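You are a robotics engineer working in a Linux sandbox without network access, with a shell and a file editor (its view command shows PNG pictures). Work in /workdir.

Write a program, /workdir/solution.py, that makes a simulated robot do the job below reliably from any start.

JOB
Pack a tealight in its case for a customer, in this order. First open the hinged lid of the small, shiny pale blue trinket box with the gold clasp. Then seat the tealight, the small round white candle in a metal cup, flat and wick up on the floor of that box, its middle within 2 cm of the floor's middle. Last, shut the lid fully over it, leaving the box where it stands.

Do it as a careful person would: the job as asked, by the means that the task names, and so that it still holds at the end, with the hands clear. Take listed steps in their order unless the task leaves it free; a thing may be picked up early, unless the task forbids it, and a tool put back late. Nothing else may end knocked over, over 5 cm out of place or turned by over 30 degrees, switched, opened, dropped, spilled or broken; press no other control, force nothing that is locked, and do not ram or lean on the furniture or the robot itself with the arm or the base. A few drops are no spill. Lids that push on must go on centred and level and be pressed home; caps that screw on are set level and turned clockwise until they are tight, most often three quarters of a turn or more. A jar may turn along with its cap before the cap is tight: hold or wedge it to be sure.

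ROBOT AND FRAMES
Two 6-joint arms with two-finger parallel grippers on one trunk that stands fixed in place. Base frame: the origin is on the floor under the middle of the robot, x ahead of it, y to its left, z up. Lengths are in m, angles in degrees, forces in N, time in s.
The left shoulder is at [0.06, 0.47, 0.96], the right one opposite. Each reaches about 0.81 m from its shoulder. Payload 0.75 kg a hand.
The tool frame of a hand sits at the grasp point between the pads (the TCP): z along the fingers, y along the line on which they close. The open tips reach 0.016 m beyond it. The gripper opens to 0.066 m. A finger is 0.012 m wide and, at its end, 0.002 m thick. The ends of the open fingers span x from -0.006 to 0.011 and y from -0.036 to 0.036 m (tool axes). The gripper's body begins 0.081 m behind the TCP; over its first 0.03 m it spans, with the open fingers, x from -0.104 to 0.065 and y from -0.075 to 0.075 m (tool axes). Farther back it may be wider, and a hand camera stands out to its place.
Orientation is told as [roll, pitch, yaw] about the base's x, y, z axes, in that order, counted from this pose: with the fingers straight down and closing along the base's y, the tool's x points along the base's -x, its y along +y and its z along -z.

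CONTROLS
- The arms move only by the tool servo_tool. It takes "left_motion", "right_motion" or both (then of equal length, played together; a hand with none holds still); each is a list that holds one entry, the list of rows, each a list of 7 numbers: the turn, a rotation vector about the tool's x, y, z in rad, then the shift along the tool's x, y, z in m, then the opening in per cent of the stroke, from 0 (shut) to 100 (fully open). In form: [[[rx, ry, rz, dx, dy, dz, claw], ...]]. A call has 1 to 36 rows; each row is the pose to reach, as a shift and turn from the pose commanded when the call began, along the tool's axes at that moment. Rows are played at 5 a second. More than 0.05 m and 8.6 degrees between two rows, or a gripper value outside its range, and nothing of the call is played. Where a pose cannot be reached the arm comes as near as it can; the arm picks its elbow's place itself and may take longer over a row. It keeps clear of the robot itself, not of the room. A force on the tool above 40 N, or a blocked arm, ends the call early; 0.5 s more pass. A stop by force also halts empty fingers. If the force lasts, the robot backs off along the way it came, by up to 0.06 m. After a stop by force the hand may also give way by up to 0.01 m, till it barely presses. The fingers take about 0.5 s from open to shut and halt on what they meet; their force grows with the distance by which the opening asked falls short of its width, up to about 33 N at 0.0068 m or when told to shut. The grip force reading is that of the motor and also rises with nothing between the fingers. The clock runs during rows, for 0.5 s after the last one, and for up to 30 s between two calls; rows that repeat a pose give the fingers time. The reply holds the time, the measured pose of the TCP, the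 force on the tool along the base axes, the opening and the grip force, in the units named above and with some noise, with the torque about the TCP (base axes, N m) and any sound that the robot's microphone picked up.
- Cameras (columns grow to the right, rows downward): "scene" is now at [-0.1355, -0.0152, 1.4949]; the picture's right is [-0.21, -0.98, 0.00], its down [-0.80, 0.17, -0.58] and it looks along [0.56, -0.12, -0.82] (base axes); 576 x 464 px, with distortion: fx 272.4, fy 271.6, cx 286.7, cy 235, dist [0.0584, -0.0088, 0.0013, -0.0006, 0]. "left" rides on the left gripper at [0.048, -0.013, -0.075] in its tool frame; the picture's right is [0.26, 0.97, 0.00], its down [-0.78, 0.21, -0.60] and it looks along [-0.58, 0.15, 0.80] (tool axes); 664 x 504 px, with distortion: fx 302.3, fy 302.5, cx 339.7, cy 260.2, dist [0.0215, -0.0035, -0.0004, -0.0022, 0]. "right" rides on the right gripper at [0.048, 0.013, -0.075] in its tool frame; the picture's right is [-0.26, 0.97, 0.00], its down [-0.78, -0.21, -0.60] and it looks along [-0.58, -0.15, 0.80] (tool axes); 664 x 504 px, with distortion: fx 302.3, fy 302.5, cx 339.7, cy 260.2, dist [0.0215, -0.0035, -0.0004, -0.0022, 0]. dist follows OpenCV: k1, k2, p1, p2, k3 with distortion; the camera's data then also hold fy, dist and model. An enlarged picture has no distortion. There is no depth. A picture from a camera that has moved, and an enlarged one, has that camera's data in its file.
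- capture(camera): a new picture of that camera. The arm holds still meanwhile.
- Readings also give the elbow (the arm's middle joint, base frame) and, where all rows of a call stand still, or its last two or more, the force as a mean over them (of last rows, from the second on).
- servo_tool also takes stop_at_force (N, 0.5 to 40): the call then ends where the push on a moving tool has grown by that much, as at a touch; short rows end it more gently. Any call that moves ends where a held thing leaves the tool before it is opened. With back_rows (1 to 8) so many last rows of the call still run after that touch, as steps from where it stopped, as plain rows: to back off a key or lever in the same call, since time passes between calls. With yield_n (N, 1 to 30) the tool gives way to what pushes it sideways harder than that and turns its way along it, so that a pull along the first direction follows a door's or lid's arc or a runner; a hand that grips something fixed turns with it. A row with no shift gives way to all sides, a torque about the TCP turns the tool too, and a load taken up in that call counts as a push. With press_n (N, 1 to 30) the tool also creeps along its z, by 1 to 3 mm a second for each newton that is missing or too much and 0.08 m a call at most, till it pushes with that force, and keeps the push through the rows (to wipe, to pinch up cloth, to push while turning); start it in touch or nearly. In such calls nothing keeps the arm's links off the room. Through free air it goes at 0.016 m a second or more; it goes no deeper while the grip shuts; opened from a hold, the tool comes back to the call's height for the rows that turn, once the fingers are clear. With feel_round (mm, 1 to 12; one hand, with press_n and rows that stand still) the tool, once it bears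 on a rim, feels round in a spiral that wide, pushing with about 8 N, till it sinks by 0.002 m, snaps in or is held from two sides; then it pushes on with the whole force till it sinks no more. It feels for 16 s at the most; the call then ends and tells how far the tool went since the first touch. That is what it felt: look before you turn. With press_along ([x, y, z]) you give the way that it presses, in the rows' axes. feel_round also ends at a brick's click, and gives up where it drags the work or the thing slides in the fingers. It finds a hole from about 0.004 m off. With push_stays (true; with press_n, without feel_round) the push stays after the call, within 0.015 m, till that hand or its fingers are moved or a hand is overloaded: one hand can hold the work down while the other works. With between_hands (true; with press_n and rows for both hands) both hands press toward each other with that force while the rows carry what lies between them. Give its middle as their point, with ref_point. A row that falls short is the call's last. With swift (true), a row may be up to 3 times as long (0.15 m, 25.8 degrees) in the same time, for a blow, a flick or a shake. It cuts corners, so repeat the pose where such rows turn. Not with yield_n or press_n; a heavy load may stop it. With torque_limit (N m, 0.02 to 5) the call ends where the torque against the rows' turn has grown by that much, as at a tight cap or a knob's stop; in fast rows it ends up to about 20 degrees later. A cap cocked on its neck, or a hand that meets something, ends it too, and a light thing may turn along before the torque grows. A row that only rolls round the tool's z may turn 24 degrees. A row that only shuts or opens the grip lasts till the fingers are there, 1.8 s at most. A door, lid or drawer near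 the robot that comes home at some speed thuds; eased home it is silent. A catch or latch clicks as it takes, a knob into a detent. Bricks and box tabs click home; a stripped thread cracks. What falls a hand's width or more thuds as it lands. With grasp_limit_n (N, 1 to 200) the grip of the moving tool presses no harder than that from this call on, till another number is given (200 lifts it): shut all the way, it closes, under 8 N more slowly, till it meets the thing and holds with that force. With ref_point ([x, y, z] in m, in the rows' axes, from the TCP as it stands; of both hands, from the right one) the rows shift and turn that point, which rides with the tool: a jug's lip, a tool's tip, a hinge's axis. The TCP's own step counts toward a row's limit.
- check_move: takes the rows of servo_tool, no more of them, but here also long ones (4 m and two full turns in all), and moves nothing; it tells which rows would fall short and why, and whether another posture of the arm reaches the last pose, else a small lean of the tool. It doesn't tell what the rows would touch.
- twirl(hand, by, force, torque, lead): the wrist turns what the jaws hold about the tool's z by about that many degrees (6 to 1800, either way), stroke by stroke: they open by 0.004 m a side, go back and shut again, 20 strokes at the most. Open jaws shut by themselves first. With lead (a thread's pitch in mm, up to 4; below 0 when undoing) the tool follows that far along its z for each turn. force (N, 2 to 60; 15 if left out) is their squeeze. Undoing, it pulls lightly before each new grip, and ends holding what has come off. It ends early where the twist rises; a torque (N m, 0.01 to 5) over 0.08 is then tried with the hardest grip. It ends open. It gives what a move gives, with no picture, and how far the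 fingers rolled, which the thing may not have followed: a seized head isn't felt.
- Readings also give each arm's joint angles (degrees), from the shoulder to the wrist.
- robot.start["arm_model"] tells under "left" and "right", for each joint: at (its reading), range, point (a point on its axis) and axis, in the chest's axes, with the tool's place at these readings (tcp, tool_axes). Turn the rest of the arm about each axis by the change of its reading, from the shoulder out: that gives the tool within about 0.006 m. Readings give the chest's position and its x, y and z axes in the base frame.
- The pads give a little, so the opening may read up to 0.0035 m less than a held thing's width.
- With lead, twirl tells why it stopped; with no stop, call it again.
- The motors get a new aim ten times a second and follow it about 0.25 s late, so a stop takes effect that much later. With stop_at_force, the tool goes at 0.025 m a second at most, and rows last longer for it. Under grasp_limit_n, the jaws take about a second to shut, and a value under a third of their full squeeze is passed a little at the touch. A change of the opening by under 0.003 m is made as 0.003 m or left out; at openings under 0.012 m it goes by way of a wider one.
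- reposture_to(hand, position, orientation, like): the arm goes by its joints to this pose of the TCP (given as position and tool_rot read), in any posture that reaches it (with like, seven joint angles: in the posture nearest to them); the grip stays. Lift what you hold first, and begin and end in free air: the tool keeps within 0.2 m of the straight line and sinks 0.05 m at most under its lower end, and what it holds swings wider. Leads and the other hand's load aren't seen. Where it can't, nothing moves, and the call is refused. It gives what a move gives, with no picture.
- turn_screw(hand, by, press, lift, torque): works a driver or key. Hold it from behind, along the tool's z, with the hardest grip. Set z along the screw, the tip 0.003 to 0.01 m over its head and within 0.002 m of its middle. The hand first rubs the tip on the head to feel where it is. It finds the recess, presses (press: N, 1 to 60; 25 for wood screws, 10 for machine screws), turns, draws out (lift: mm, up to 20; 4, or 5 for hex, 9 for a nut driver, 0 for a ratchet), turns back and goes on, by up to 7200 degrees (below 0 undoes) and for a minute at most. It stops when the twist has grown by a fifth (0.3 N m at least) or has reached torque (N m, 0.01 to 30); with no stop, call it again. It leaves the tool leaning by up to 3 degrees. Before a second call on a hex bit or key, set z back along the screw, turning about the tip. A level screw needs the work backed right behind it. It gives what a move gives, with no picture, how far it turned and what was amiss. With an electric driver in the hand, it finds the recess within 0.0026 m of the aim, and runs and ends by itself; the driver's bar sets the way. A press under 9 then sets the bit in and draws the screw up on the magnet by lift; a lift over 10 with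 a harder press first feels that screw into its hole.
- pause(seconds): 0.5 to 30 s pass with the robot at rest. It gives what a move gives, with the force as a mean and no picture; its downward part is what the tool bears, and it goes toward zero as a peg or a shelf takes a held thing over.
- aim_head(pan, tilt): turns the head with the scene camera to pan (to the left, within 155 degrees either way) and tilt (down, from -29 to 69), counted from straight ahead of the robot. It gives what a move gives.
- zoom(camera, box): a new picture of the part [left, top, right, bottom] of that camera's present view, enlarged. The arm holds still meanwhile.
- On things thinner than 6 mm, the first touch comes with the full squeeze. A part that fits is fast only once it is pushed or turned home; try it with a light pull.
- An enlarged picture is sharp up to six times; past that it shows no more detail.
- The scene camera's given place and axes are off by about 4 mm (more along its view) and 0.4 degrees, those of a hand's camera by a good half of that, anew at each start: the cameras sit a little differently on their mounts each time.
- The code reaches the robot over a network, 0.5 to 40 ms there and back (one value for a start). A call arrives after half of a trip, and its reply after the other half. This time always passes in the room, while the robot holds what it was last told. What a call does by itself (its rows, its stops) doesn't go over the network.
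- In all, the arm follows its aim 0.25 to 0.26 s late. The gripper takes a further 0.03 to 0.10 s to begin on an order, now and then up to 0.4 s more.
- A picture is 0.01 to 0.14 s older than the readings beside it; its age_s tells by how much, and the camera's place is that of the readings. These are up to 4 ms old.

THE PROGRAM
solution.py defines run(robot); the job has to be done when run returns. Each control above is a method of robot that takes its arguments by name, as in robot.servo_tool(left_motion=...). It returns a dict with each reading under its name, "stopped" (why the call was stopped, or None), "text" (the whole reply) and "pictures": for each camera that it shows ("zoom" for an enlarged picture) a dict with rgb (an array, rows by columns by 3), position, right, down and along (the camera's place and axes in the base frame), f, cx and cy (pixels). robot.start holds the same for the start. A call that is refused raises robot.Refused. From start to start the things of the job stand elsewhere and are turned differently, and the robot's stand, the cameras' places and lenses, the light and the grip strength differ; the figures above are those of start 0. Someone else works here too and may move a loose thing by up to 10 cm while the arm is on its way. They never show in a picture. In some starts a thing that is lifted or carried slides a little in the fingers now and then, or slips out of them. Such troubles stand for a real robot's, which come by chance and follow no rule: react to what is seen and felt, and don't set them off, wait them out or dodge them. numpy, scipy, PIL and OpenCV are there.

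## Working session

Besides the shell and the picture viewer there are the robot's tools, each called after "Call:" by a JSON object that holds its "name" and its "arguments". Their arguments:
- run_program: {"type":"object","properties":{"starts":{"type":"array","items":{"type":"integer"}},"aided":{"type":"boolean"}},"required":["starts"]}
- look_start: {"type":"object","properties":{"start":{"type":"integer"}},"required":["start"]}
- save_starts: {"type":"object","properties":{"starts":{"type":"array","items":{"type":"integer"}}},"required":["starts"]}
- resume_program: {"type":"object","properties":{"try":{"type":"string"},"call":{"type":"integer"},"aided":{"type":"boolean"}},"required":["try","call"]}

Start 0 reads:
time_s: 0.0
left_position: [0.3007, 0.47, 1.1649]
left_tool_rot: [-0.1, 0.3, -0.1]
left_force: [0.3, 1.0, 0.3]
left_moment: [0.0, -0.04, 0.02]
left_finger_gap: 0.066
left_finger_force: 0.0
left_joint angles: [-0.1, -18.9, 0.0, 89.1, 0.1, 110.1, -0.3]
left_elbow: [0.0199, 0.4698, 1.2629]
right_position: [0.2574, -0.1347, 1.1674]
right_tool_rot: [-0.6, 0.3, 0.1]
right_force: [0.8, -0.9, 0.3]
right_moment: [0.04, -0.03, 0.0]
right_finger_gap: 0.066
right_finger_force: 0.0
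right_joint angles: [59.5, 11.7, 0.0, 53.6, 0.0, 115.4, 59.4]
right_elbow: [0.12, -0.367, 1.2419]
chest position: [-0.0001, 0.0003, 0.9601]
chest axes: [[1.0, -0.0002, 0.0], [0.0002, 1.0, 0.0], [0.0, 0.0, 1.0]]
head pan, tilt: [-12.0, 54.8]
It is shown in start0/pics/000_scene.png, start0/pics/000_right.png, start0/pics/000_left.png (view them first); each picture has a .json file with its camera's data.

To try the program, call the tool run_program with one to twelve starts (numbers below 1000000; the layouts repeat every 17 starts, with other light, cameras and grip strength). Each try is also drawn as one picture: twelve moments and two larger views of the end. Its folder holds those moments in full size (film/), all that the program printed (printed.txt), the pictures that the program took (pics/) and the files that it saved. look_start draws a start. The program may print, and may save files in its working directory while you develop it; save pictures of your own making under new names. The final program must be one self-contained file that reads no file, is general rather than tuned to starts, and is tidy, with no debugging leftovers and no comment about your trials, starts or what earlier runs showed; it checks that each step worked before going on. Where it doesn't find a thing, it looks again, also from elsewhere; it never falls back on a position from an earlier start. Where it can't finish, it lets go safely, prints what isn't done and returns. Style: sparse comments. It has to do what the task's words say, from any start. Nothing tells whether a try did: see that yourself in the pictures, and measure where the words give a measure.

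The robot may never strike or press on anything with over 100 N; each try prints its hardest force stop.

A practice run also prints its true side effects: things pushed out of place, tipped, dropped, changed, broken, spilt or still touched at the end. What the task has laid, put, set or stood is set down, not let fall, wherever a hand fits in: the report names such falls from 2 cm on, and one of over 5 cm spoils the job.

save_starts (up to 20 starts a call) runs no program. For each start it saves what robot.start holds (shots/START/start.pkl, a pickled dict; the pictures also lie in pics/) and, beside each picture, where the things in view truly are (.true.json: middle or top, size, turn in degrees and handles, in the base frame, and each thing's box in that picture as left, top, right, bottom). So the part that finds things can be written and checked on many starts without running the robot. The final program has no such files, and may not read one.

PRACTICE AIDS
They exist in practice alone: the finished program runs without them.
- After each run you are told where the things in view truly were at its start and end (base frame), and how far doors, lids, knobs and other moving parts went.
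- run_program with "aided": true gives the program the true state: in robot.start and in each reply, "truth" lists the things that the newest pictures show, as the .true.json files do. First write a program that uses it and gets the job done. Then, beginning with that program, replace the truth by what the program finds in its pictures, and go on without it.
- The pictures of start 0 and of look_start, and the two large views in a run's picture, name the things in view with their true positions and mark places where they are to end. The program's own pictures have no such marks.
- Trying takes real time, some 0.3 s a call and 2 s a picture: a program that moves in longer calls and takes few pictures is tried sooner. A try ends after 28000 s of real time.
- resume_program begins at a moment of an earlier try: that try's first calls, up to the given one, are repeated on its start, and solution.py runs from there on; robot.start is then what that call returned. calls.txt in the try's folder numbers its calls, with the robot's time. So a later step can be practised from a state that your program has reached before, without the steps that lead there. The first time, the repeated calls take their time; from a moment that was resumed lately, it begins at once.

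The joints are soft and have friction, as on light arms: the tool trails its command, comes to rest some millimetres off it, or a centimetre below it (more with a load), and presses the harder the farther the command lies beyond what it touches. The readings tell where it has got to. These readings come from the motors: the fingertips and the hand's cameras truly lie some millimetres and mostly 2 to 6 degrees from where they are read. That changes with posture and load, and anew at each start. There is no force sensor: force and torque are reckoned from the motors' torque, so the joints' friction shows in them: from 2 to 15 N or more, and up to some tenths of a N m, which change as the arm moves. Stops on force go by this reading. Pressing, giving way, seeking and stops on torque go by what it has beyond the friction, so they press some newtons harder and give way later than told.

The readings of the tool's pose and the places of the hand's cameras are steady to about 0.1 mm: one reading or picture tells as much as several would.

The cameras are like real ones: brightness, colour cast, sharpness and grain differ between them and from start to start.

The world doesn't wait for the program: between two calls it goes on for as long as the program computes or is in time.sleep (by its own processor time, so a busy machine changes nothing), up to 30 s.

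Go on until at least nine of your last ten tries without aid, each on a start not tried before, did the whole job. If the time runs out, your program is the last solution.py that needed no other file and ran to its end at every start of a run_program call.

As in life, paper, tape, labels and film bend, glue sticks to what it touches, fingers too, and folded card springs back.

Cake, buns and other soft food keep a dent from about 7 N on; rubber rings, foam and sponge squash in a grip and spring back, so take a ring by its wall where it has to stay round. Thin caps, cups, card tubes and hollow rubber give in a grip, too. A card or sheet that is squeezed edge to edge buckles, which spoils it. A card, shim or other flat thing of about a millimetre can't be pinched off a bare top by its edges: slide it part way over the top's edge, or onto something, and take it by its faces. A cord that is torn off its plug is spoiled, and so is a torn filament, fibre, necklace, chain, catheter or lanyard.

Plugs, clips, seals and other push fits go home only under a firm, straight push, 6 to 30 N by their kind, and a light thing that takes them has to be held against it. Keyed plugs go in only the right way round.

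```bash
cd /workdir; ls -laR . | head -50; cat start0/pics/*.json; nproc; free -g; python3 -V
```

```text
.:
total 16
drwxr-xr-x  4 agent agent 4096 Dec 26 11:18 .
drwxr-xr-x 22 root  root  4096 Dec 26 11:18 ..
drwxr-xr-x  2 agent agent 4096 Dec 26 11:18 pics
drwxr-xr-x  3 agent agent 4096 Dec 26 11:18 start0

./pics:
total 8
drwxr-xr-x 2 agent agent 4096 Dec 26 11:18 .
drwxr-xr-x 4 agent agent 4096 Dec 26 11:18 ..

./start0:
total 12
drwxr-xr-x 3 agent agent 4096 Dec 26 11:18 .
drwxr-xr-x 4 agent agent 4096 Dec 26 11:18 ..
drwxr-xr-x 2 agent agent 4096 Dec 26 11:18 pics

./start0/pics:
total 1264
drwxr-xr-x 2 agent agent   4096 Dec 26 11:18 .
drwxr-xr-x 3 agent agent   4096 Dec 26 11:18 ..
-rw-r--r-- 1 agent agent    279 Jan  1  1970 000_left.json
-rw-r--r-- 1 agent agent 466711 Jan  1  1970 000_left.png
-rw-r--r-- 1 agent agent    276 Jan  1  1970 000_right.json
-rw-r--r-- 1 agent agent 460511 Jan  1  1970 000_right.png
-rw-r--r-- 1 agent agent    274 Jan  1  1970 000_scene.json
-rw-r--r-- 1 agent agent 342887 Jan  1  1970 000_scene.png
{"position": [0.2525, 0.4578, 1.2403], "right": [-0.2548, 0.9669, -0.0005], "down": [0.7797, 0.2058, 0.5913], "along": [0.5719, 0.1503, -0.8064], "f": 302.3, "cx": 339.7, "cy": 260.2, "fy": 302.5, "dist": [0.0215, -0.0035, -0.0004, -0.0022, 0], "model": "radial", "age_s": 0.034}{"position": [0.21, -0.1208, 1.2424], "right": [0.2538, 0.9671, -0.0117], "down": [0.78, -0.1975, 0.5939], "along": [0.572, -0.1599, -0.8045], "f": 302.3, "cx": 339.7, "cy": 260.2, "fy": 302.5, "dist": [0.0215, -0.0035, -0.0004, -0.0022, 0], "model": "radial", "age_s": 0.041}{"position": [-0.1355, -0.0152, 1.4949], "right": [-0.2081, -0.9781, 0.0], "down": [-0.7991, 0.17, -0.5766], "along": [0.564, -0.12, -0.817], "f": 272.4, "cx": 286.7, "cy": 235.0, "fy": 271.6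, "dist": [0.0584, -0.0088, 0.0013, -0.0006, 0], "model": "radial", "age_s": 0.049}2
               total        used        free      shared  buff/cache   available
Mem:               3           0           3           0           0           3
Swap:              0           0           0
Python 3.13.15
```

View /workdir/start0/pics/000_scene.png

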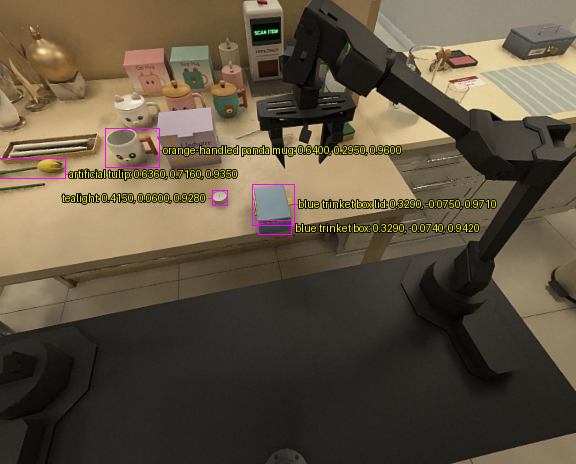

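View /workdir/start0/pics/000_right.png

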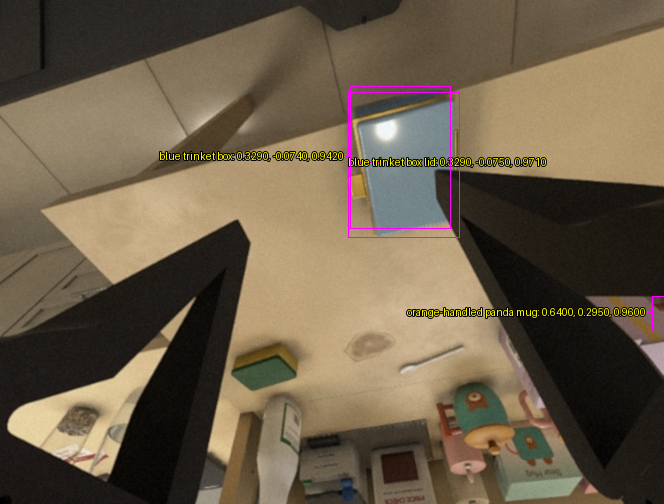

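View /workdir/start0/pics/000_left.png

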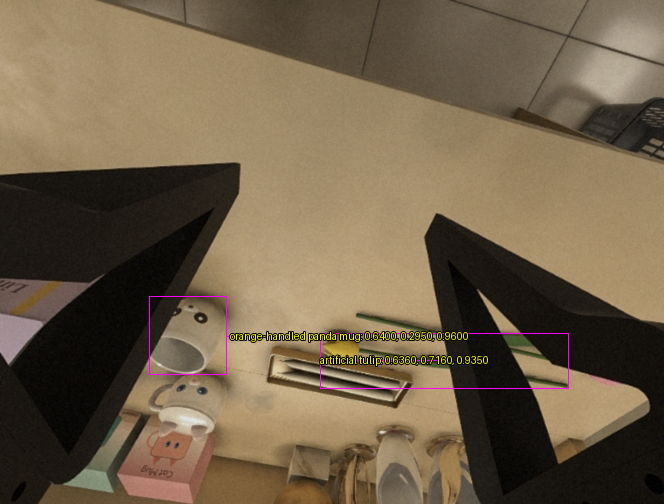

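Call:
{"name": "save_starts", "arguments": {"starts": [0,1,2,3,4,5,6,7,8,9,10,11,12,13,14,15,16]}}

```text
shots/0: start.pkl, pics/000_scene.true.json, pics/000_right.true.json, pics/000_left.true.json
shots/1: start.pkl, pics/000_scene.true.json, pics/000_right.true.json, pics/000_left.true.json
shots/2: start.pkl, pics/000_scene.true.json, pics/000_right.true.json, pics/000_left.true.json
shots/3: start.pkl, pics/000_scene.true.json, pics/000_right.true.json, pics/000_left.true.json
shots/4: start.pkl, pics/000_scene.true.json, pics/000_right.true.json, pics/000_left.true.json
shots/5: start.pkl, pics/000_scene.true.json, pics/000_right.true.json, pics/000_left.true.json
shots/6: start.pkl, pics/000_scene.true.json, pics/000_right.true.json, pics/000_left.true.json
shots/7: start.pkl, pics/000_scene.true.json, pics/000_right.true.json, pics/000_left.true.json
shots/8: start.pkl, pics/000_scene.true.json, pics/000_right.true.json, pics/000_left.true.json
shots/9: start.pkl, pics/000_scene.true.json, pics/000_right.true.json, pics/000_left.true.json
shots/10: start.pkl, pics/000_scene.true.json, pics/000_right.true.json, pics/000_left.true.json
shots/11: start.pkl, pics/000_scene.true.json, pics/000_right.true.json, pics/000_left.true.json
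shots/12: start.pkl, pics/000_scene.true.json, pics/000_right.true.json, pics/000_left.true.json
shots/13: start.pkl, pics/000_scene.true.json, pics/000_right.true.json, pics/000_left.true.json
shots/14: start.pkl, pics/000_scene.true.json, pics/000_right.true.json, pics/000_left.true.json
shots/15: start.pkl, pics/000_scene.true.json, pics/000_right.true.json, pics/000_left.true.json
shots/16: start.pkl, pics/000_scene.true.json, pics/000_right.true.json, pics/000_left.true.json
```

```bash
cd /workdir; ls shots/0 shots/0/pics; cat shots/0/pics/000_scene.true.json; echo; python3 -c "
import pickle,pprint
s=pickle.load(open('shots/0/start.pkl','rb'))
for k,v in s.items():
    if k=='pictures':
        for c,p in v.items(): print(c,{a:(b if a!='rgb' else b.shape) for a,b in p.items()})
    else: print(repr(k), repr(v))
"; pip list 2>/dev/null
```

```text
shots/0:
pics
start.pkl

shots/0/pics:
000_left.json
000_left.png
000_left.true.json
000_right.json
000_right.png
000_right.true.json
000_scene.json
000_scene.png
000_scene.true.json
{"time_s": 0.0, "things": [{"name": "blue trinket box lid", "centre": [0.329, -0.075, 0.971], "handles": [[0.327, -0.126, 0.967]], "moves": "turns", "axis": [-1.0, 0.04, 0.0], "pivot": [0.331, -0.03, 0.965], "now": -0.0, "shut_open": [0.0, 105.0], "box": [252, 184, 294, 225]}, {"name": "tealight", "centre": [0.415, 0.06, 0.928], "size": [0.038, 0.038, 0.017], "yaw": 27.0, "tilt": 0, "foot_top_z": [0.92, 0.937], "box": [212, 190, 227, 205]}, {"name": "blue trinket box", "centre": [0.329, -0.074, 0.942], "size": [0.12, 0.085, 0.045], "yaw": -2.0, "tilt": 0, "foot_top_z": [0.92, 0.965], "box": [258, 220, 291, 234]}, {"name": "artificial tulip", "centre": [0.636, 0.716, 0.935], "size": [0.416, 0.044, 0.039], "yaw": -90.0, "tilt": 23, "foot_top_z":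 [0.907, 0.963], "box": [-15, 158, 65, 178]}, {"name": "orange-handled panda mug", "centre": [0.64, 0.295, 0.96], "size": [0.12, 0.093, 0.08], "yaw": -90.0, "tilt": 0, "foot_top_z": [0.92, 1.0], "box": [105, 128, 159, 167]}]}
'stopped' None
'text' 'time_s: 0.0\nleft_position: [0.3007, 0.47, 1.1649]\nleft_tool_rot: [-0.1, 0.3, -0.1]\nleft_force: [0.3, 1.0, 0.3]\nleft_moment: [0.0, -0.04, 0.02]\nleft_finger_gap: 0.066\nleft_finger_force: 0.0\nleft_joint angles: [-0.1, -18.9, 0.0, 89.1, 0.1, 110.1, -0.3]\nleft_elbow: [0.0199, 0.4698, 1.2629]\nright_position: [0.2574, -0.1347, 1.1674]\nright_tool_rot: [-0.6, 0.3, 0.1]\nright_force: [0.8, -0.9, 0.3]\nright_moment: [0.04, -0.03, 0.0]\nright_finger_gap: 0.066\nright_finger_force: 0.0\nright_joint angles: [59.5, 11.7, 0.0, 53.6, 0.0, 115.4, 59.4]\nright_elbow: [0.12, -0.367, 1.2419]\nchest position: [-0.0001, 0.0003, 0.9601]\nchest axes: [[1.0, -0.0002, 0.0], [0.0002, 1.0, 0.0], [0.0, 0.0, 1.0]]\nhead pan, tilt: [-12.0, 54.8]'
'time_s' 0.0
'left_position' [0.3007, 0.47, 1.1649]
'left_tool_rot' [-0.1, 0.3, -0.1]
'left_force' [0.3, 1.0, 0.3]
'left_moment' [0.0, -0.04, 0.02]
'left_finger_gap' 0.066
'left_finger_force' 0.0
'left_joint angles' [-0.1, -18.9, 0.0, 89.1, 0.1, 110.1, -0.3]
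'left_elbow' [0.0199, 0.4698, 1.2629]
'right_position' [0.2574, -0.1347, 1.1674]
'right_tool_rot' [-0.6, 0.3, 0.1]
'right_force' [0.8, -0.9, 0.3]
'right_moment' [0.04, -0.03, 0.0]
'right_finger_gap' 0.066
'right_finger_force' 0.0
'right_joint angles' [59.5, 11.7, 0.0, 53.6, 0.0, 115.4, 59.4]
'right_elbow' [0.12, -0.367, 1.2419]
'chest position' [-0.0001, 0.0003, 0.9601]
'chest axes' [[1.0, -0.0002, 0.0], [0.0002, 1.0, 0.0], [0.0, 0.0, 1.0]]
'head pan, tilt' [-12.0, 54.8]
scene {'position': array([-0.1355, -0.0152,  1.4949]), 'right': array([-0.2081, -0.9781,  0.    ]), 'down': array([-0.7991,  0.17  , -0.5766]), 'along': array([ 0.564, -0.12 , -0.817]), 'f': 272.4, 'cx': 286.7, 'cy': 235.0, 'fy': 271.6, 'dist': array([ 0.0584, -0.0088,  0.0013, -0.0006,  0.    ]), 'model': 'radial', 'age_s': 0.049, 'rgb': (464, 576, 3)}
right {'position': array([ 0.21  , -0.1208,  1.2424]), 'right': array([ 0.2538,  0.9671, -0.0117]), 'down': array([ 0.78  , -0.1975,  0.5939]), 'along': array([ 0.572 , -0.1599, -0.8045]), 'f': 302.3, 'cx': 339.7, 'cy': 260.2, 'fy': 302.5, 'dist': array([ 0.0215, -0.0035, -0.0004, -0.0022,  0.    ]), 'model': 'radial', 'age_s': 0.041, 'rgb': (504, 664, 3)}
left {'position': array([0.2525, 0.4578, 1.2403]), 'right': array([-2.548e-01,  9.669e-01, -5.000e-04]), 'down': array([0.7797, 0.2058, 0.5913]), 'along': array([ 0.5719,  0.1503, -0.8064]), 'f': 302.3, 'cx': 339.7, 'cy': 260.2, 'fy': 302.5, 'dist': array([ 0.0215, -0.0035, -0.0004, -0.0022,  0.    ]), 'model': 'radial', 'age_s': 0.034, 'rgb': (504, 664, 3)}
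'arm_model' {'left': {'at': [-0.15, -18.85, 0.0, 89.09, 0.14, 110.14, -0.26], 'range': [[-175.0, 175.0], [-104.0, 70.0], [0.0, 0.0], [2.0, 178.0], [-175.0, 175.0], [-105.0, 126.0], [-175.0, 175.0]], 'point': [[0.06, 0.47, -0.0481], [0.06, 0.47, 0.0], [0.06, 0.47, 0.0], [0.0194, 0.4699, 0.3032], [0.2076, 0.4704, 0.3708], [0.3018, 0.4706, 0.4046], [0.3011, 0.4704, 0.2999]], 'axis': [[0.0, 0.0, -1.0], [-0.0026, 1.0, 0.0], [0.0, 0.0, 0.0], [-0.0026, 1.0, 0.0], [-0.9411, -0.0024, -0.3381], [-0.0017, 1.0, -0.0023], [0.0066, 0.0023, 1.0]], 'slides': [False, False, False, False, False, False, False], 'tcp': [0.3005, 0.4702, 0.2049], 'tool_axes': [[-1.0, 0.002, 0.0058], [0.002, 1.0, -0.0024], [-0.0058, -0.0023, -1.0]]}, 'right': {'at': [59.5, 11.68, 0.0, 53.61, 0.04, 115.43, 59.39], 'range': [[-175.0, 175.0], [-104.0, 70.0], [0.0, 0.0], [2.0, 178.0], [-175.0, 175.0], [-105.0, 126.0], [-175.0, 175.0]], 'point': [[0.06, -0.47, -0.048], [0.06, -0.47, 0.0], [0.06, -0.47, 0.0], [0.1204, -0.3674, 0.2817], [0.2126, -0.2109, 0.3654], [0.2587, -0.1326, 0.4072], [0.258, -0.1337, 0.3024]], 'axis': [[0.0, 0.0, 1.0], [-0.8617, 0.5075, 0.0], [0.0, 0.0, 0.0], [-0.8617, 0.5075, 0.0], [0.461, 0.7827, 0.4181], [-0.8618, 0.5072, 0.0006], [-0.0069, -0.0104, -0.9999]], 'slides': [False, False, False, False, False, False, False], 'tcp': [0.2574, -0.1347, 0.2074], 'tool_axes': [[-1.0, -0.0015, 0.0061], [-0.0015, 0.9999, -0.0104], [-0.0061, -0.0104, -0.9999]]}}
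```

```bash
cd /workdir; python3 -c "
import pickle,json
for i in range(17):
    s=pickle.load(open(f'shots/{i}/start.pkl','rb'))
    th={}
    for c in ['scene','left','right']:
        for t in json.load(open(f'shots/{i}/pics/000_{c}.true.json'))['things']:
            th.setdefault(t['name'],t)
    print(i,'L',s['left_position'],s['left_tool_rot'],'R',s['right_position'],s['right_tool_rot'],'chest',s['chest position'],s['head pan, tilt'], s['pictures']['scene']['position'])
    for n,t in th.items():
        t=dict(t); t.pop('box'); t.pop('name')
        print('    ',n,t)
"; python3 -c "
import cv2,numpy,scipy,PIL; print(cv2.__version__,numpy.__version__,scipy.__version__,PIL.__version__)"; python3 -c "import matplotlib; print(matplotlib.__version__)"
python3 -c "
import cv2,numpy as np
for k,r in enumerate([range(0,6),range(6,12),range(12,17)]):
    ims=[cv2.imread(f'/workdir/shots/{i}/pics/000_scene.png') for i in r]
    for im,i in zip(ims,r): cv2.putText(im,str(i),(10,450),0,1,(0,255,255),2)
    while len(ims)<6: ims.append(ims[0]*0)
    cv2.imwrite(f'/tmp/m{k}.png',np.vstack([np.hstack(ims[:3]),np.hstack(ims[3:])]))
"
```

```text
0 L [0.3007, 0.47, 1.1649] [-0.1, 0.3, -0.1] R [0.2574, -0.1347, 1.1674] [-0.6, 0.3, 0.1] chest [-0.0001, 0.0003, 0.9601] [-12.0, 54.8] [-0.1355 -0.0152  1.4949]
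     blue trinket box lid {'centre': [0.329, -0.075, 0.971], 'handles': [[0.327, -0.126, 0.967]], 'moves': 'turns', 'axis': [-1.0, 0.04, 0.0], 'pivot': [0.331, -0.03, 0.965], 'now': -0.0, 'shut_open': [0.0, 105.0]}
     tealight {'centre': [0.415, 0.06, 0.928], 'size': [0.038, 0.038, 0.017], 'yaw': 27.0, 'tilt': 0, 'foot_top_z': [0.92, 0.937]}
     blue trinket box {'centre': [0.329, -0.074, 0.942], 'size': [0.12, 0.085, 0.045], 'yaw': -2.0, 'tilt': 0, 'foot_top_z': [0.92, 0.965]}
     artificial tulip {'centre': [0.636, 0.716, 0.935], 'size': [0.416, 0.044, 0.039], 'yaw': -90.0, 'tilt': 23, 'foot_top_z': [0.907, 0.963]}
     orange-handled panda mug {'centre': [0.64, 0.295, 0.96], 'size': [0.12, 0.093, 0.08], 'yaw': -90.0, 'tilt': 0, 'foot_top_z': [0.92, 1.0]}
1 L [0.2576, 0.1345, 1.1678] [0.6, 0.3, 0.0] R [0.3005, -0.4697, 1.1588] [0.0, 0.3, 0.2] chest [-0.0001, 0.0001, 0.9601] [8.1, 32.2] [-0.1173  0.0127  1.5276]
     blue trinket box lid {'centre': [0.457, -0.035, 0.971], 'handles': [[0.408, -0.02, 0.967]], 'moves': 'turns', 'axis': [0.29, 0.96, 0.0], 'pivot': [0.5, -0.048, 0.965], 'now': -0.0, 'shut_open': [0.0, 105.0]}
     tealight {'centre': [0.584, 0.269, 0.928], 'size': [0.038, 0.038, 0.017], 'yaw': -102.0, 'tilt': 0, 'foot_top_z': [0.92, 0.937]}
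     blue trinket box {'centre': [0.457, -0.035, 0.942], 'size': [0.12, 0.085, 0.045], 'yaw': -107.0, 'tilt': 0, 'foot_top_z': [0.92, 0.965]}
2 L [0.2769, 0.0888, 1.1671] [0.7, 0.3, -0.1] R [0.2704, -0.1055, 1.1679] [-0.5, 0.3, 0.0] chest [0.0, -0.0, 0.9602] [10.1, 40.0] [-0.1224  0.0151  1.5154]
     blue trinket box lid {'centre': [0.409, -0.07, 0.971], 'handles': [[0.439, -0.028, 0.967]], 'moves': 'turns', 'axis': [0.81, -0.58, 0.0], 'pivot': [0.383, -0.106, 0.965], 'now': -0.0, 'shut_open': [0.0, 105.0]}
     tealight {'centre': [0.408, 0.28, 0.928], 'size': [0.038, 0.038, 0.017], 'yaw': -149.0, 'tilt': 0, 'foot_top_z': [0.92, 0.937]}
     blue trinket box {'centre': [0.409, -0.07, 0.942], 'size': [0.12, 0.085, 0.045], 'yaw': 144.0, 'tilt': 0, 'foot_top_z': [0.92, 0.965]}
     purple gift box lid {'centre': [0.658, 0.17, 1.036], 'handles': [[0.595, 0.17, 1.037]], 'moves': 'turns', 'axis': [0.0, 1.0, 0.0], 'pivot': [0.722, 0.17, 1.036], 'now': 0.1, 'shut_open': [0.0, 115.0]}
     gift box {'centre': [0.664, 0.17, 0.977], 'size': [0.15, 0.115, 0.115], 'yaw': -90.0, 'tilt': 0, 'foot_top_z': [0.92, 1.035]}
3 L [0.2547, 0.1393, 1.1679] [0.5, 0.4, -0.1] R [0.2703, -0.1048, 1.1674] [-0.5, 0.4, 0.2] chest [-0.0, 0.0001, 0.96] [-17.8, 46.8] [-0.1302 -0.0247  1.5056]
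     blue trinket box lid {'centre': [0.448, -0.008, 0.971], 'handles': [[0.417, 0.033, 0.967]], 'moves': 'turns', 'axis': [0.8, 0.59, 0.0], 'pivot': [0.474, -0.044, 0.965], 'now': -0.0, 'shut_open': [0.0, 105.0]}
     tealight {'centre': [0.295, 0.07, 0.928], 'size': [0.038, 0.038, 0.017], 'yaw': -174.0, 'tilt': 0, 'foot_top_z': [0.92, 0.937]}
     blue trinket box {'centre': [0.448, -0.008, 0.942], 'size': [0.12, 0.085, 0.045], 'yaw': -143.0, 'tilt': 0, 'foot_top_z': [0.92, 0.965]}
     purple gift box lid {'centre': [0.597, 0.17, 1.036], 'handles': [[0.534, 0.17, 1.037]], 'moves': 'turns', 'axis': [0.0, 1.0, 0.0], 'pivot': [0.661, 0.17, 1.036], 'now': 0.1, 'shut_open': [0.0, 115.0]}
     gift box {'centre': [0.603, 0.17, 0.977], 'size': [0.15, 0.115, 0.115], 'yaw': -90.0, 'tilt': 0, 'foot_top_z': [0.92, 1.035]}
4 L [0.2859, 0.2092, 1.1677] [0.5, 0.4, 0.0] R [0.3002, -0.4704, 1.1588] [-0.1, 0.3, 0.1] chest [0.0, -0.0, 0.9598] [8.8, 42.9] [-0.1242  0.0128  1.5112]
     blue trinket box lid {'centre': [0.429, 0.05, 0.971], 'handles': [[0.437, 0.101, 0.967]], 'moves': 'turns', 'axis': [0.99, -0.15, 0.0], 'pivot': [0.422, 0.006, 0.965], 'now': -0.0, 'shut_open': [0.0, 105.0]}
     tealight {'centre': [0.347, 0.192, 0.928], 'size': [0.038, 0.038, 0.017], 'yaw': -44.0, 'tilt': 0, 'foot_top_z': [0.92, 0.937]}
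     purple gift box lid {'centre': [0.561, 0.17, 1.036], 'handles': [[0.498, 0.17, 1.037]], 'moves': 'turns', 'axis': [0.0, 1.0, 0.0], 'pivot': [0.625, 0.17, 1.036], 'now': 0.1, 'shut_open': [0.0, 115.0]}
     blue trinket box {'centre': [0.429, 0.05, 0.942], 'size': [0.12, 0.085, 0.045], 'yaw': 172.0, 'tilt': 0, 'foot_top_z': [0.92, 0.965]}
     gift box {'centre': [0.567, 0.17, 0.977], 'size': [0.15, 0.115, 0.115], 'yaw': -90.0, 'tilt': 0, 'foot_top_z': [0.92, 1.035]}
     sponge {'centre': [0.57, -0.3, 0.936], 'corners': [[0.607, -0.339, 0.923], [0.592, -0.251, 0.923], [0.533, -0.261, 0.923], [0.548, -0.349, 0.937]], 'top_z': 0.952}
     orange-handled panda mug {'centre': [0.579, 0.345, 0.96], 'size': [0.12, 0.093, 0.08], 'yaw': -90.0, 'tilt': 0, 'foot_top_z': [0.92, 1.0]}
     water jug {'centre': [0.65, -0.56, 1.005], 'size': [0.175, 0.119, 0.21], 'yaw': 110.0, 'tilt': 0, 'foot_top_z': [0.9, 1.11], 'handles': [[0.622, -0.484, 1.034]]}
     spray bottle trigger {'centre': [0.693, -0.33, 1.145], 'handles': [[0.686, -0.33, 1.14]], 'moves': 'turns', 'axis': [0.0, -1.0, 0.0], 'pivot': [0.698, -0.33, 1.168], 'now': -0.0, 'shut_open': [0.0, 20.0]}
5 L [0.2561, 0.1362, 1.1683] [0.5, 0.3, -0.1] R [0.3006, -0.4702, 1.1585] [-0.1, 0.3, 0.1] chest [0.0, -0.0001, 0.9601] [2.5, 51.0] [-0.1303  0.0034  1.4998]
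     blue trinket box lid {'centre': [0.424, 0.008, 0.971], 'handles': [[0.455, 0.049, 0.967]], 'moves': 'turns', 'axis': [0.79, -0.61, 0.0], 'pivot': [0.397, -0.027, 0.965], 'now': -0.0, 'shut_open': [0.0, 105.0]}
     tealight {'centre': [0.413, 0.219, 0.928], 'size': [0.038, 0.038, 0.017], 'yaw': 55.0, 'tilt': 0, 'foot_top_z': [0.92, 0.937]}
     blue trinket box {'centre': [0.424, 0.008, 0.942], 'size': [0.12, 0.085, 0.045], 'yaw': 142.0, 'tilt': 0, 'foot_top_z': [0.92, 0.965]}
     purple gift box lid {'centre': [0.582, 0.12, 1.036], 'handles': [[0.519, 0.12, 1.037]], 'moves': 'turns', 'axis': [0.0, 1.0, 0.0], 'pivot': [0.646, 0.12, 1.036], 'now': 0.1, 'shut_open': [0.0, 115.0]}
     gift box {'centre': [0.588, 0.12, 0.977], 'size': [0.15, 0.115, 0.115], 'yaw': -90.0, 'tilt': 0, 'foot_top_z': [0.92, 1.035]}
     sponge {'centre': [0.62, -0.35, 0.936], 'corners': [[0.657, -0.389, 0.923], [0.642, -0.301, 0.923], [0.583, -0.311, 0.923], [0.598, -0.399, 0.937]], 'top_z': 0.952}
     orange-handled panda mug {'centre': [0.6, 0.295, 0.96], 'size': [0.12, 0.093, 0.08], 'yaw': -90.0, 'tilt': 0, 'foot_top_z': [0.92, 1.0]}
6 L [0.2699, 0.1078, 1.1674] [0.6, 0.3, -0.1] R [0.2746, -0.0944, 1.1676] [-0.6, 0.4, 0.1] chest [0.0002, -0.0003, 0.96] [15.4, 47.1] [-0.1295  0.0214  1.5052]
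     blue trinket box lid {'centre': [0.388, -0.066, 0.971], 'handles': [[0.407, -0.018, 0.967]], 'moves': 'turns', 'axis': [0.93, -0.37, 0.0], 'pivot': [0.372, -0.107, 0.965], 'now': -0.0, 'shut_open': [0.0, 105.0]}
     tealight {'centre': [0.402, 0.273, 0.928], 'size': [0.038, 0.038, 0.017], 'yaw': 149.0, 'tilt': 0, 'foot_top_z': [0.92, 0.937]}
     blue trinket box {'centre': [0.388, -0.066, 0.942], 'size': [0.12, 0.085, 0.045], 'yaw': 158.0, 'tilt': 0, 'foot_top_z': [0.92, 0.965]}
4.12.0 2.3.5 1.16.1 12.3.0Traceback (most recent call last):
  File "<string>", line 11, in <module>
    t=dict(t); t.pop('box'); t.pop('name')
               ~~~~~^^^^^^^
KeyError: 'box'
Traceback (most recent call last):
  File "<string>", line 1, in <module>
    import matplotlib; print(matplotlib.__version__)
    ^^^^^^^^^^^^^^^^^
ModuleNotFoundError: No module named 'matplotlib'
```

View /tmp/m0.png

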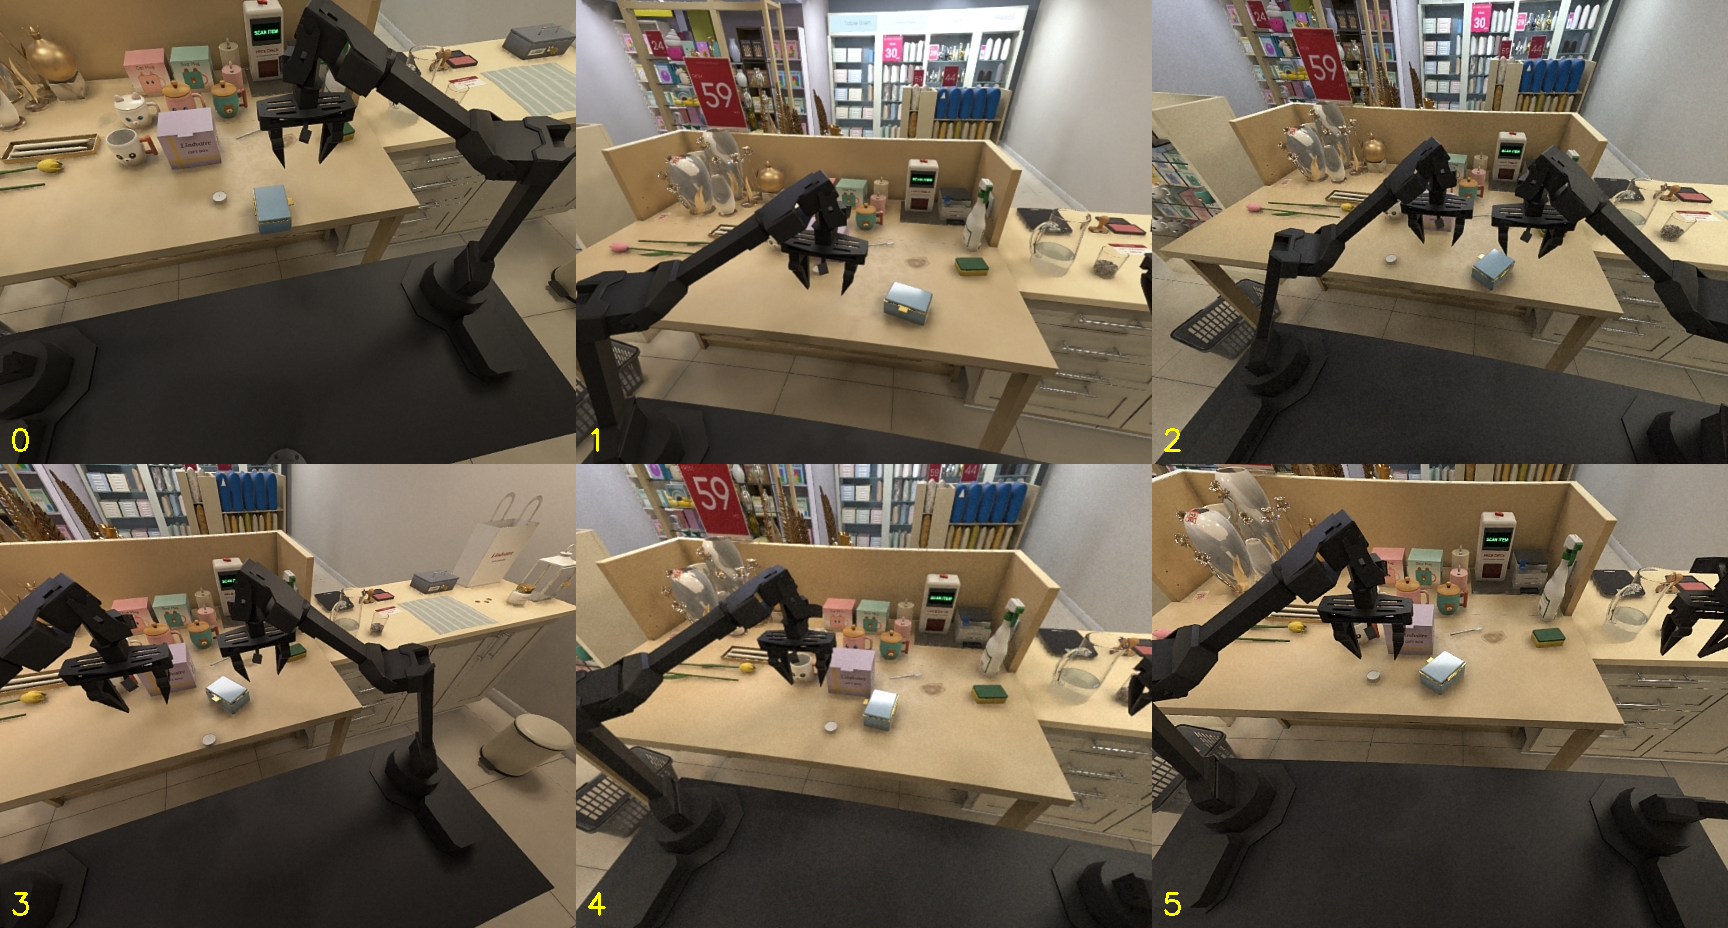

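View /tmp/m1.png

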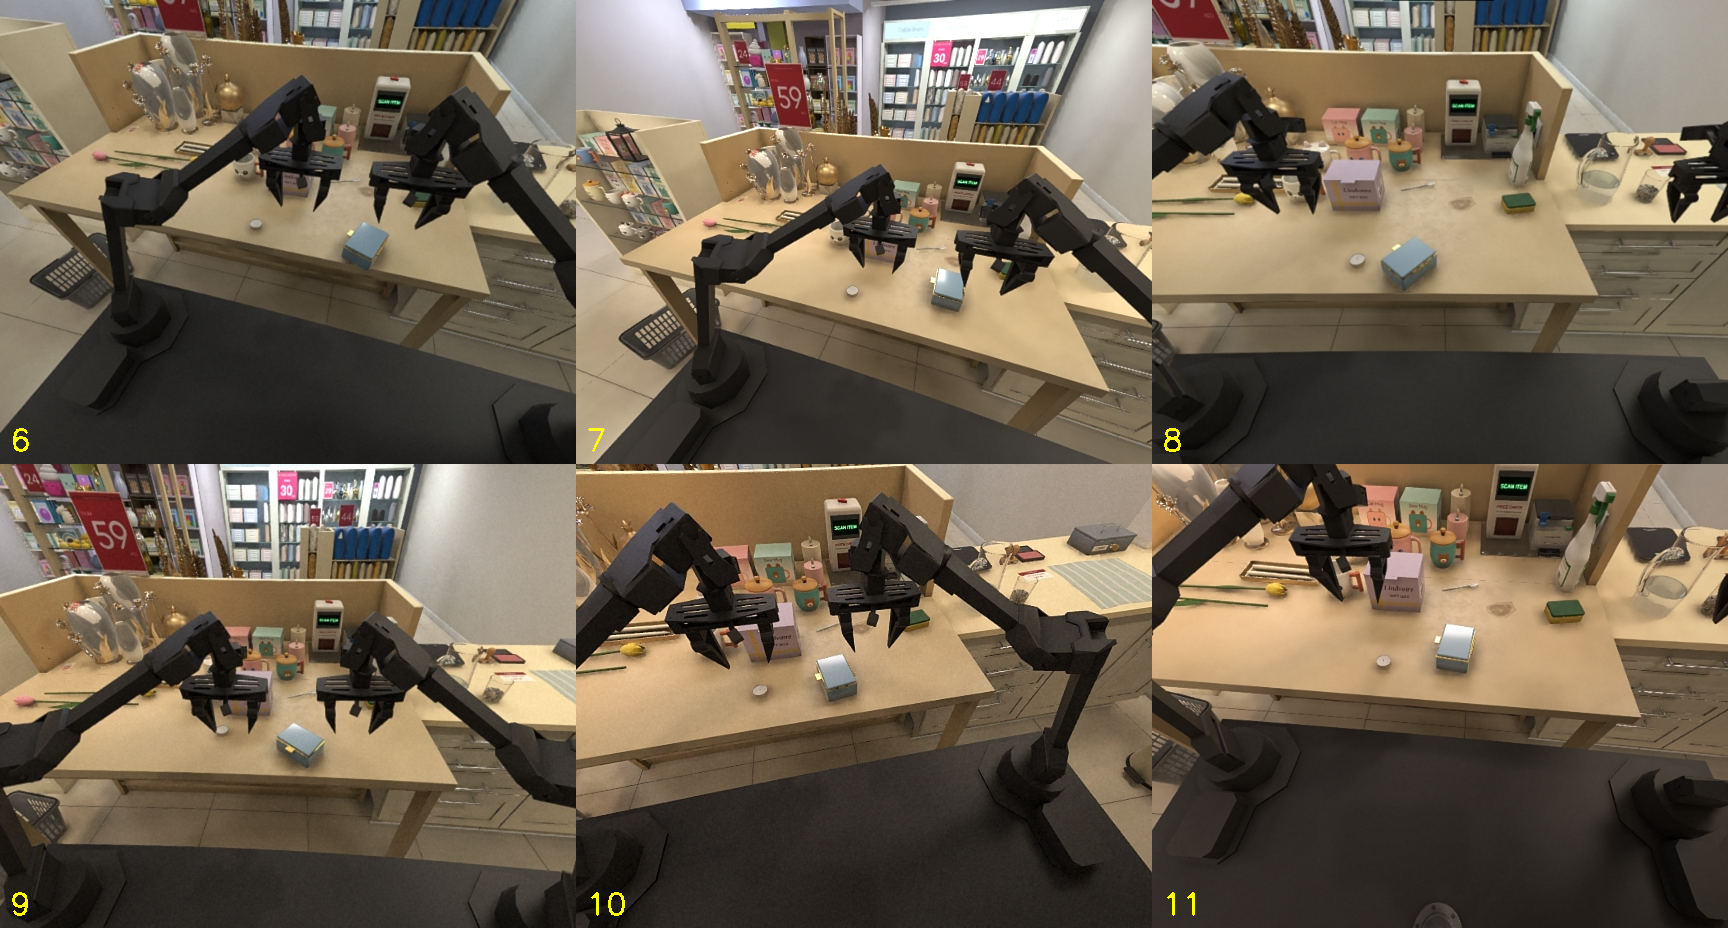

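View /tmp/m2.png

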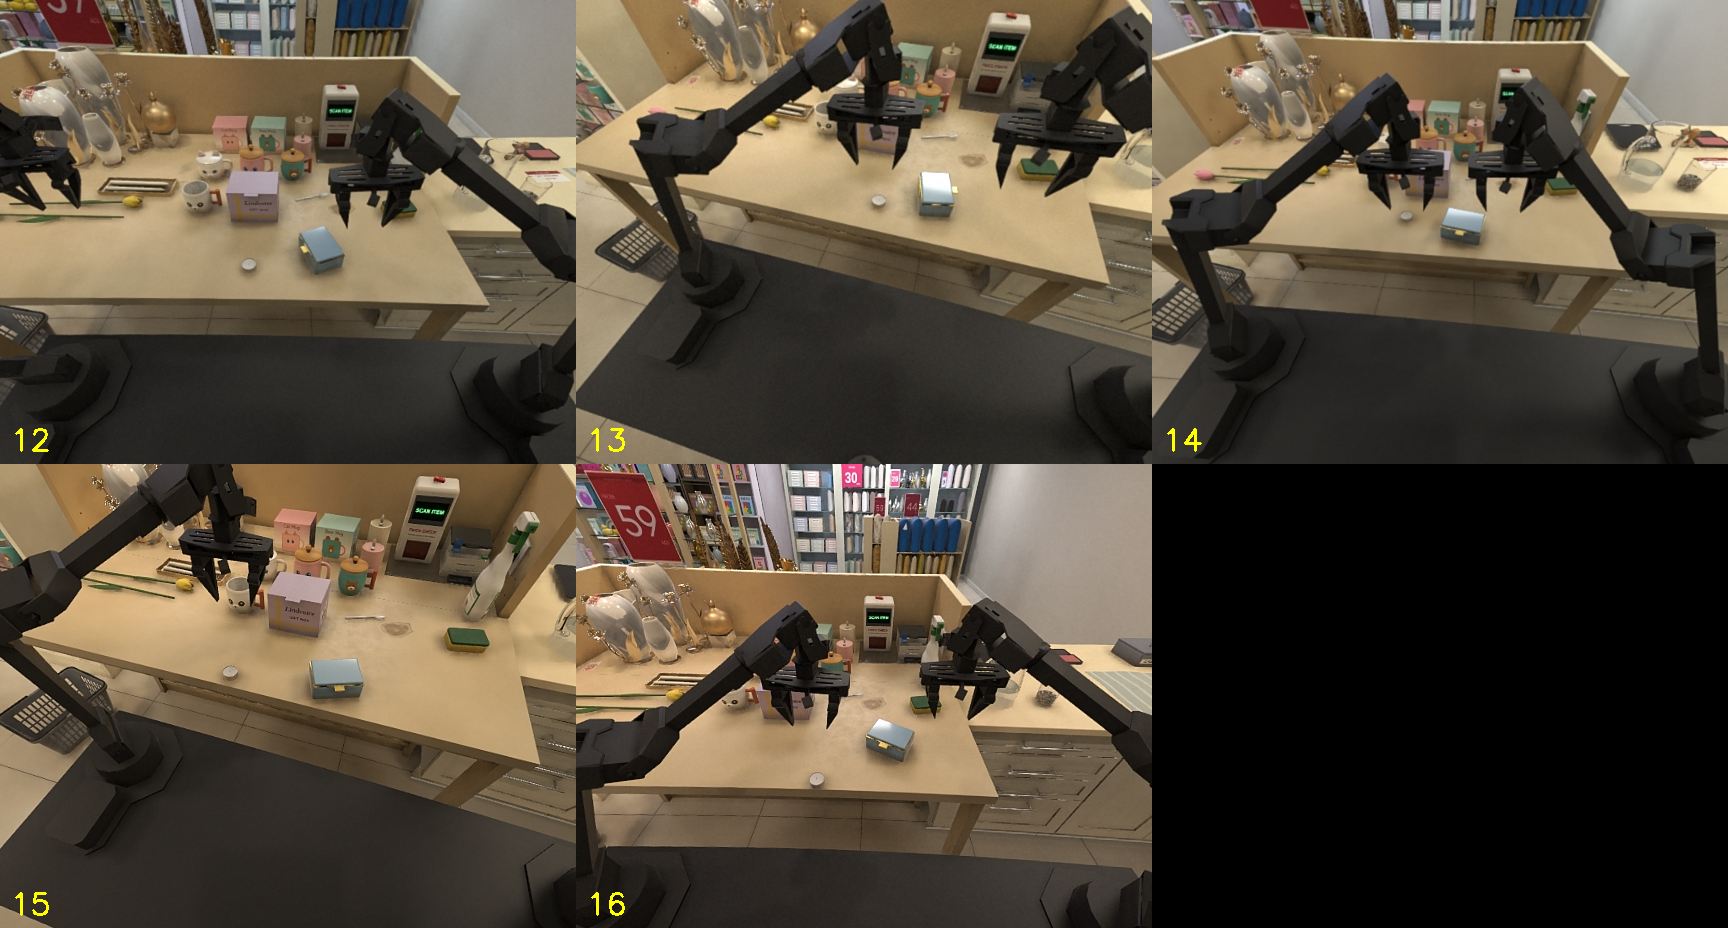

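```bash
cd /workdir; cat > tab.py <<'E'
import pickle,json,sys,numpy as np
for i in map(int,sys.argv[1:]):
    s=pickle.load(open(f'shots/{i}/start.pkl','rb'))
    th={}
    for c in ['scene','left','right']:
        for t in json.load(open(f'shots/{i}/pics/000_{c}.true.json'))['things']:
            th.setdefault(t['name'],t)
    b=th['blue trinket box'];l=th['blue trinket box lid'];t=th.get('tealight');g=th.get('gift box')
    d=np.array(l['handles'][0])-l['centre']
    print(i,'box',b['centre'],b['size'],'clasp dir %.0f'%np.degrees(np.arctan2(d[1],d[0])),'tea',t and t['centre'],'gift',g and g['centre'], 'L',np.round(s['left_position'],2),'R',np.round(s['right_position'],2))
E
python3 tab.py $(seq 0 16)
python3 -c "
import cv2,numpy as np,json
tiles=[]
for i in range(17):
  for c in ['left','right']:
    th={t['name']:t for t in json.load(open(f'/workdir/shots/{i}/pics/000_{c}.true.json'))['things']}
    if 'blue trinket box lid' in th and 'box' in th['blue trinket box lid']:
        b=th['blue trinket box lid']['box']; im=cv2.imread(f'/workdir/shots/{i}/pics/000_{c}.png')
        cx,cy=(b[0]+b[2])/2,(b[1]+b[3])/2
        t=cv2.resize(cv2.getRectSubPix(im,(180,180),(cx,cy)),(360,360),interpolation=cv2.INTER_CUBIC)
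        cv2.putText(t,f'{i}{c}',(5,20),0,.7,(0,0,255),2); tiles.append(t)
print(len(tiles))
tiles=tiles[:20]
while len(tiles)%5: tiles.append(tiles[0]*0)
cv2.imwrite('/tmp/m.png',np.vstack([np.hstack(tiles[k:k+5]) for k in range(0,len(tiles),5)]))
"
```

```text
0 box [0.329, -0.074, 0.942] [0.12, 0.085, 0.045] clasp dir -92 tea [0.415, 0.06, 0.928] gift None L [0.3  0.47 1.16] R [ 0.26 -0.13  1.17]
1 box [0.457, -0.035, 0.942] [0.12, 0.085, 0.045] clasp dir 163 tea [0.584, 0.269, 0.928] gift None L [0.26 0.13 1.17] R [ 0.3  -0.47  1.16]
2 box [0.409, -0.07, 0.942] [0.12, 0.085, 0.045] clasp dir 54 tea [0.408, 0.28, 0.928] gift [0.664, 0.17, 0.977] L [0.28 0.09 1.17] R [ 0.27 -0.11  1.17]
3 box [0.448, -0.008, 0.942] [0.12, 0.085, 0.045] clasp dir 127 tea [0.295, 0.07, 0.928] gift [0.603, 0.17, 0.977] L [0.25 0.14 1.17] R [ 0.27 -0.1   1.17]
4 box [0.429, 0.05, 0.942] [0.12, 0.085, 0.045] clasp dir 81 tea [0.347, 0.192, 0.928] gift [0.567, 0.17, 0.977] L [0.29 0.21 1.17] R [ 0.3  -0.47  1.16]
5 box [0.424, 0.008, 0.942] [0.12, 0.085, 0.045] clasp dir 53 tea [0.413, 0.219, 0.928] gift [0.588, 0.12, 0.977] L [0.26 0.14 1.17] R [ 0.3  -0.47  1.16]
6 box [0.388, -0.066, 0.942] [0.12, 0.085, 0.045] clasp dir 68 tea [0.402, 0.273, 0.928] gift [0.648, 0.22, 0.977] L [0.27 0.11 1.17] R [ 0.27 -0.09  1.17]
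7 box [0.454, -0.083, 0.942] [0.12, 0.085, 0.045] clasp dir 86 tea [0.365, 0.212, 0.928] gift [0.611, 0.17, 0.977] L [0.27 0.11 1.17] R [ 0.27 -0.1   1.17]
8 box [0.355, 0.08, 0.942] [0.12, 0.085, 0.045] clasp dir 47 tea [0.376, 0.221, 0.928] gift [0.655, 0.272, 0.977] L [0.31 0.28 1.17] R [ 0.3  -0.47  1.16]
9 box [0.423, -0.012, 0.942] [0.12, 0.085, 0.045] clasp dir 143 tea [0.488, 0.242, 0.928] gift [0.638, 0.17, 0.977] L [0.26 0.13 1.17] R [ 0.27 -0.11  1.17]
10 box [0.394, -0.048, 0.942] [0.12, 0.085, 0.045] clasp dir 99 tea [0.398, 0.162, 0.928] gift [0.589, 0.12, 0.977] L [0.27 0.12 1.17] R [ 0.27 -0.11  1.17]
11 box [0.384, 0.009, 0.942] [0.12, 0.085, 0.045] clasp dir 83 tea [0.332, 0.195, 0.928] gift [0.605, 0.202, 0.977] L [0.29 0.2  1.17] R [ 0.3  -0.47  1.16]
12 box [0.375, -0.08, 0.942] [0.12, 0.085, 0.045] clasp dir 113 tea [0.328, 0.115, 0.928] gift None L [0.3  0.47 1.16] R [ 0.26 -0.13  1.17]
13 box [0.427, -0.021, 0.942] [0.12, 0.085, 0.045] clasp dir -77 tea [0.375, 0.124, 0.928] gift None L [0.27 0.12 1.17] R [ 0.26 -0.13  1.17]
14 box [0.428, -0.012, 0.942] [0.12, 0.085, 0.045] clasp dir 169 tea [0.471, 0.17, 0.928] gift [0.645, 0.12, 0.977] L [0.27 0.11 1.17] R [ 0.28 -0.08  1.17]
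15 box [0.362, 0.062, 0.942] [0.12, 0.085, 0.045] clasp dir -159 tea [0.316, 0.325, 0.928] gift [0.586, 0.22, 0.977] L [0.31 0.28 1.17] R [ 0.3  -0.47  1.16]
16 box [0.436, -0.067, 0.942] [0.12, 0.085, 0.045] clasp dir 153 tea [0.3, 0.126, 0.928] gift [0.596, 0.27, 0.977] L [0.27 0.11 1.17] R [ 0.31 -0.17  1.17]
25
```

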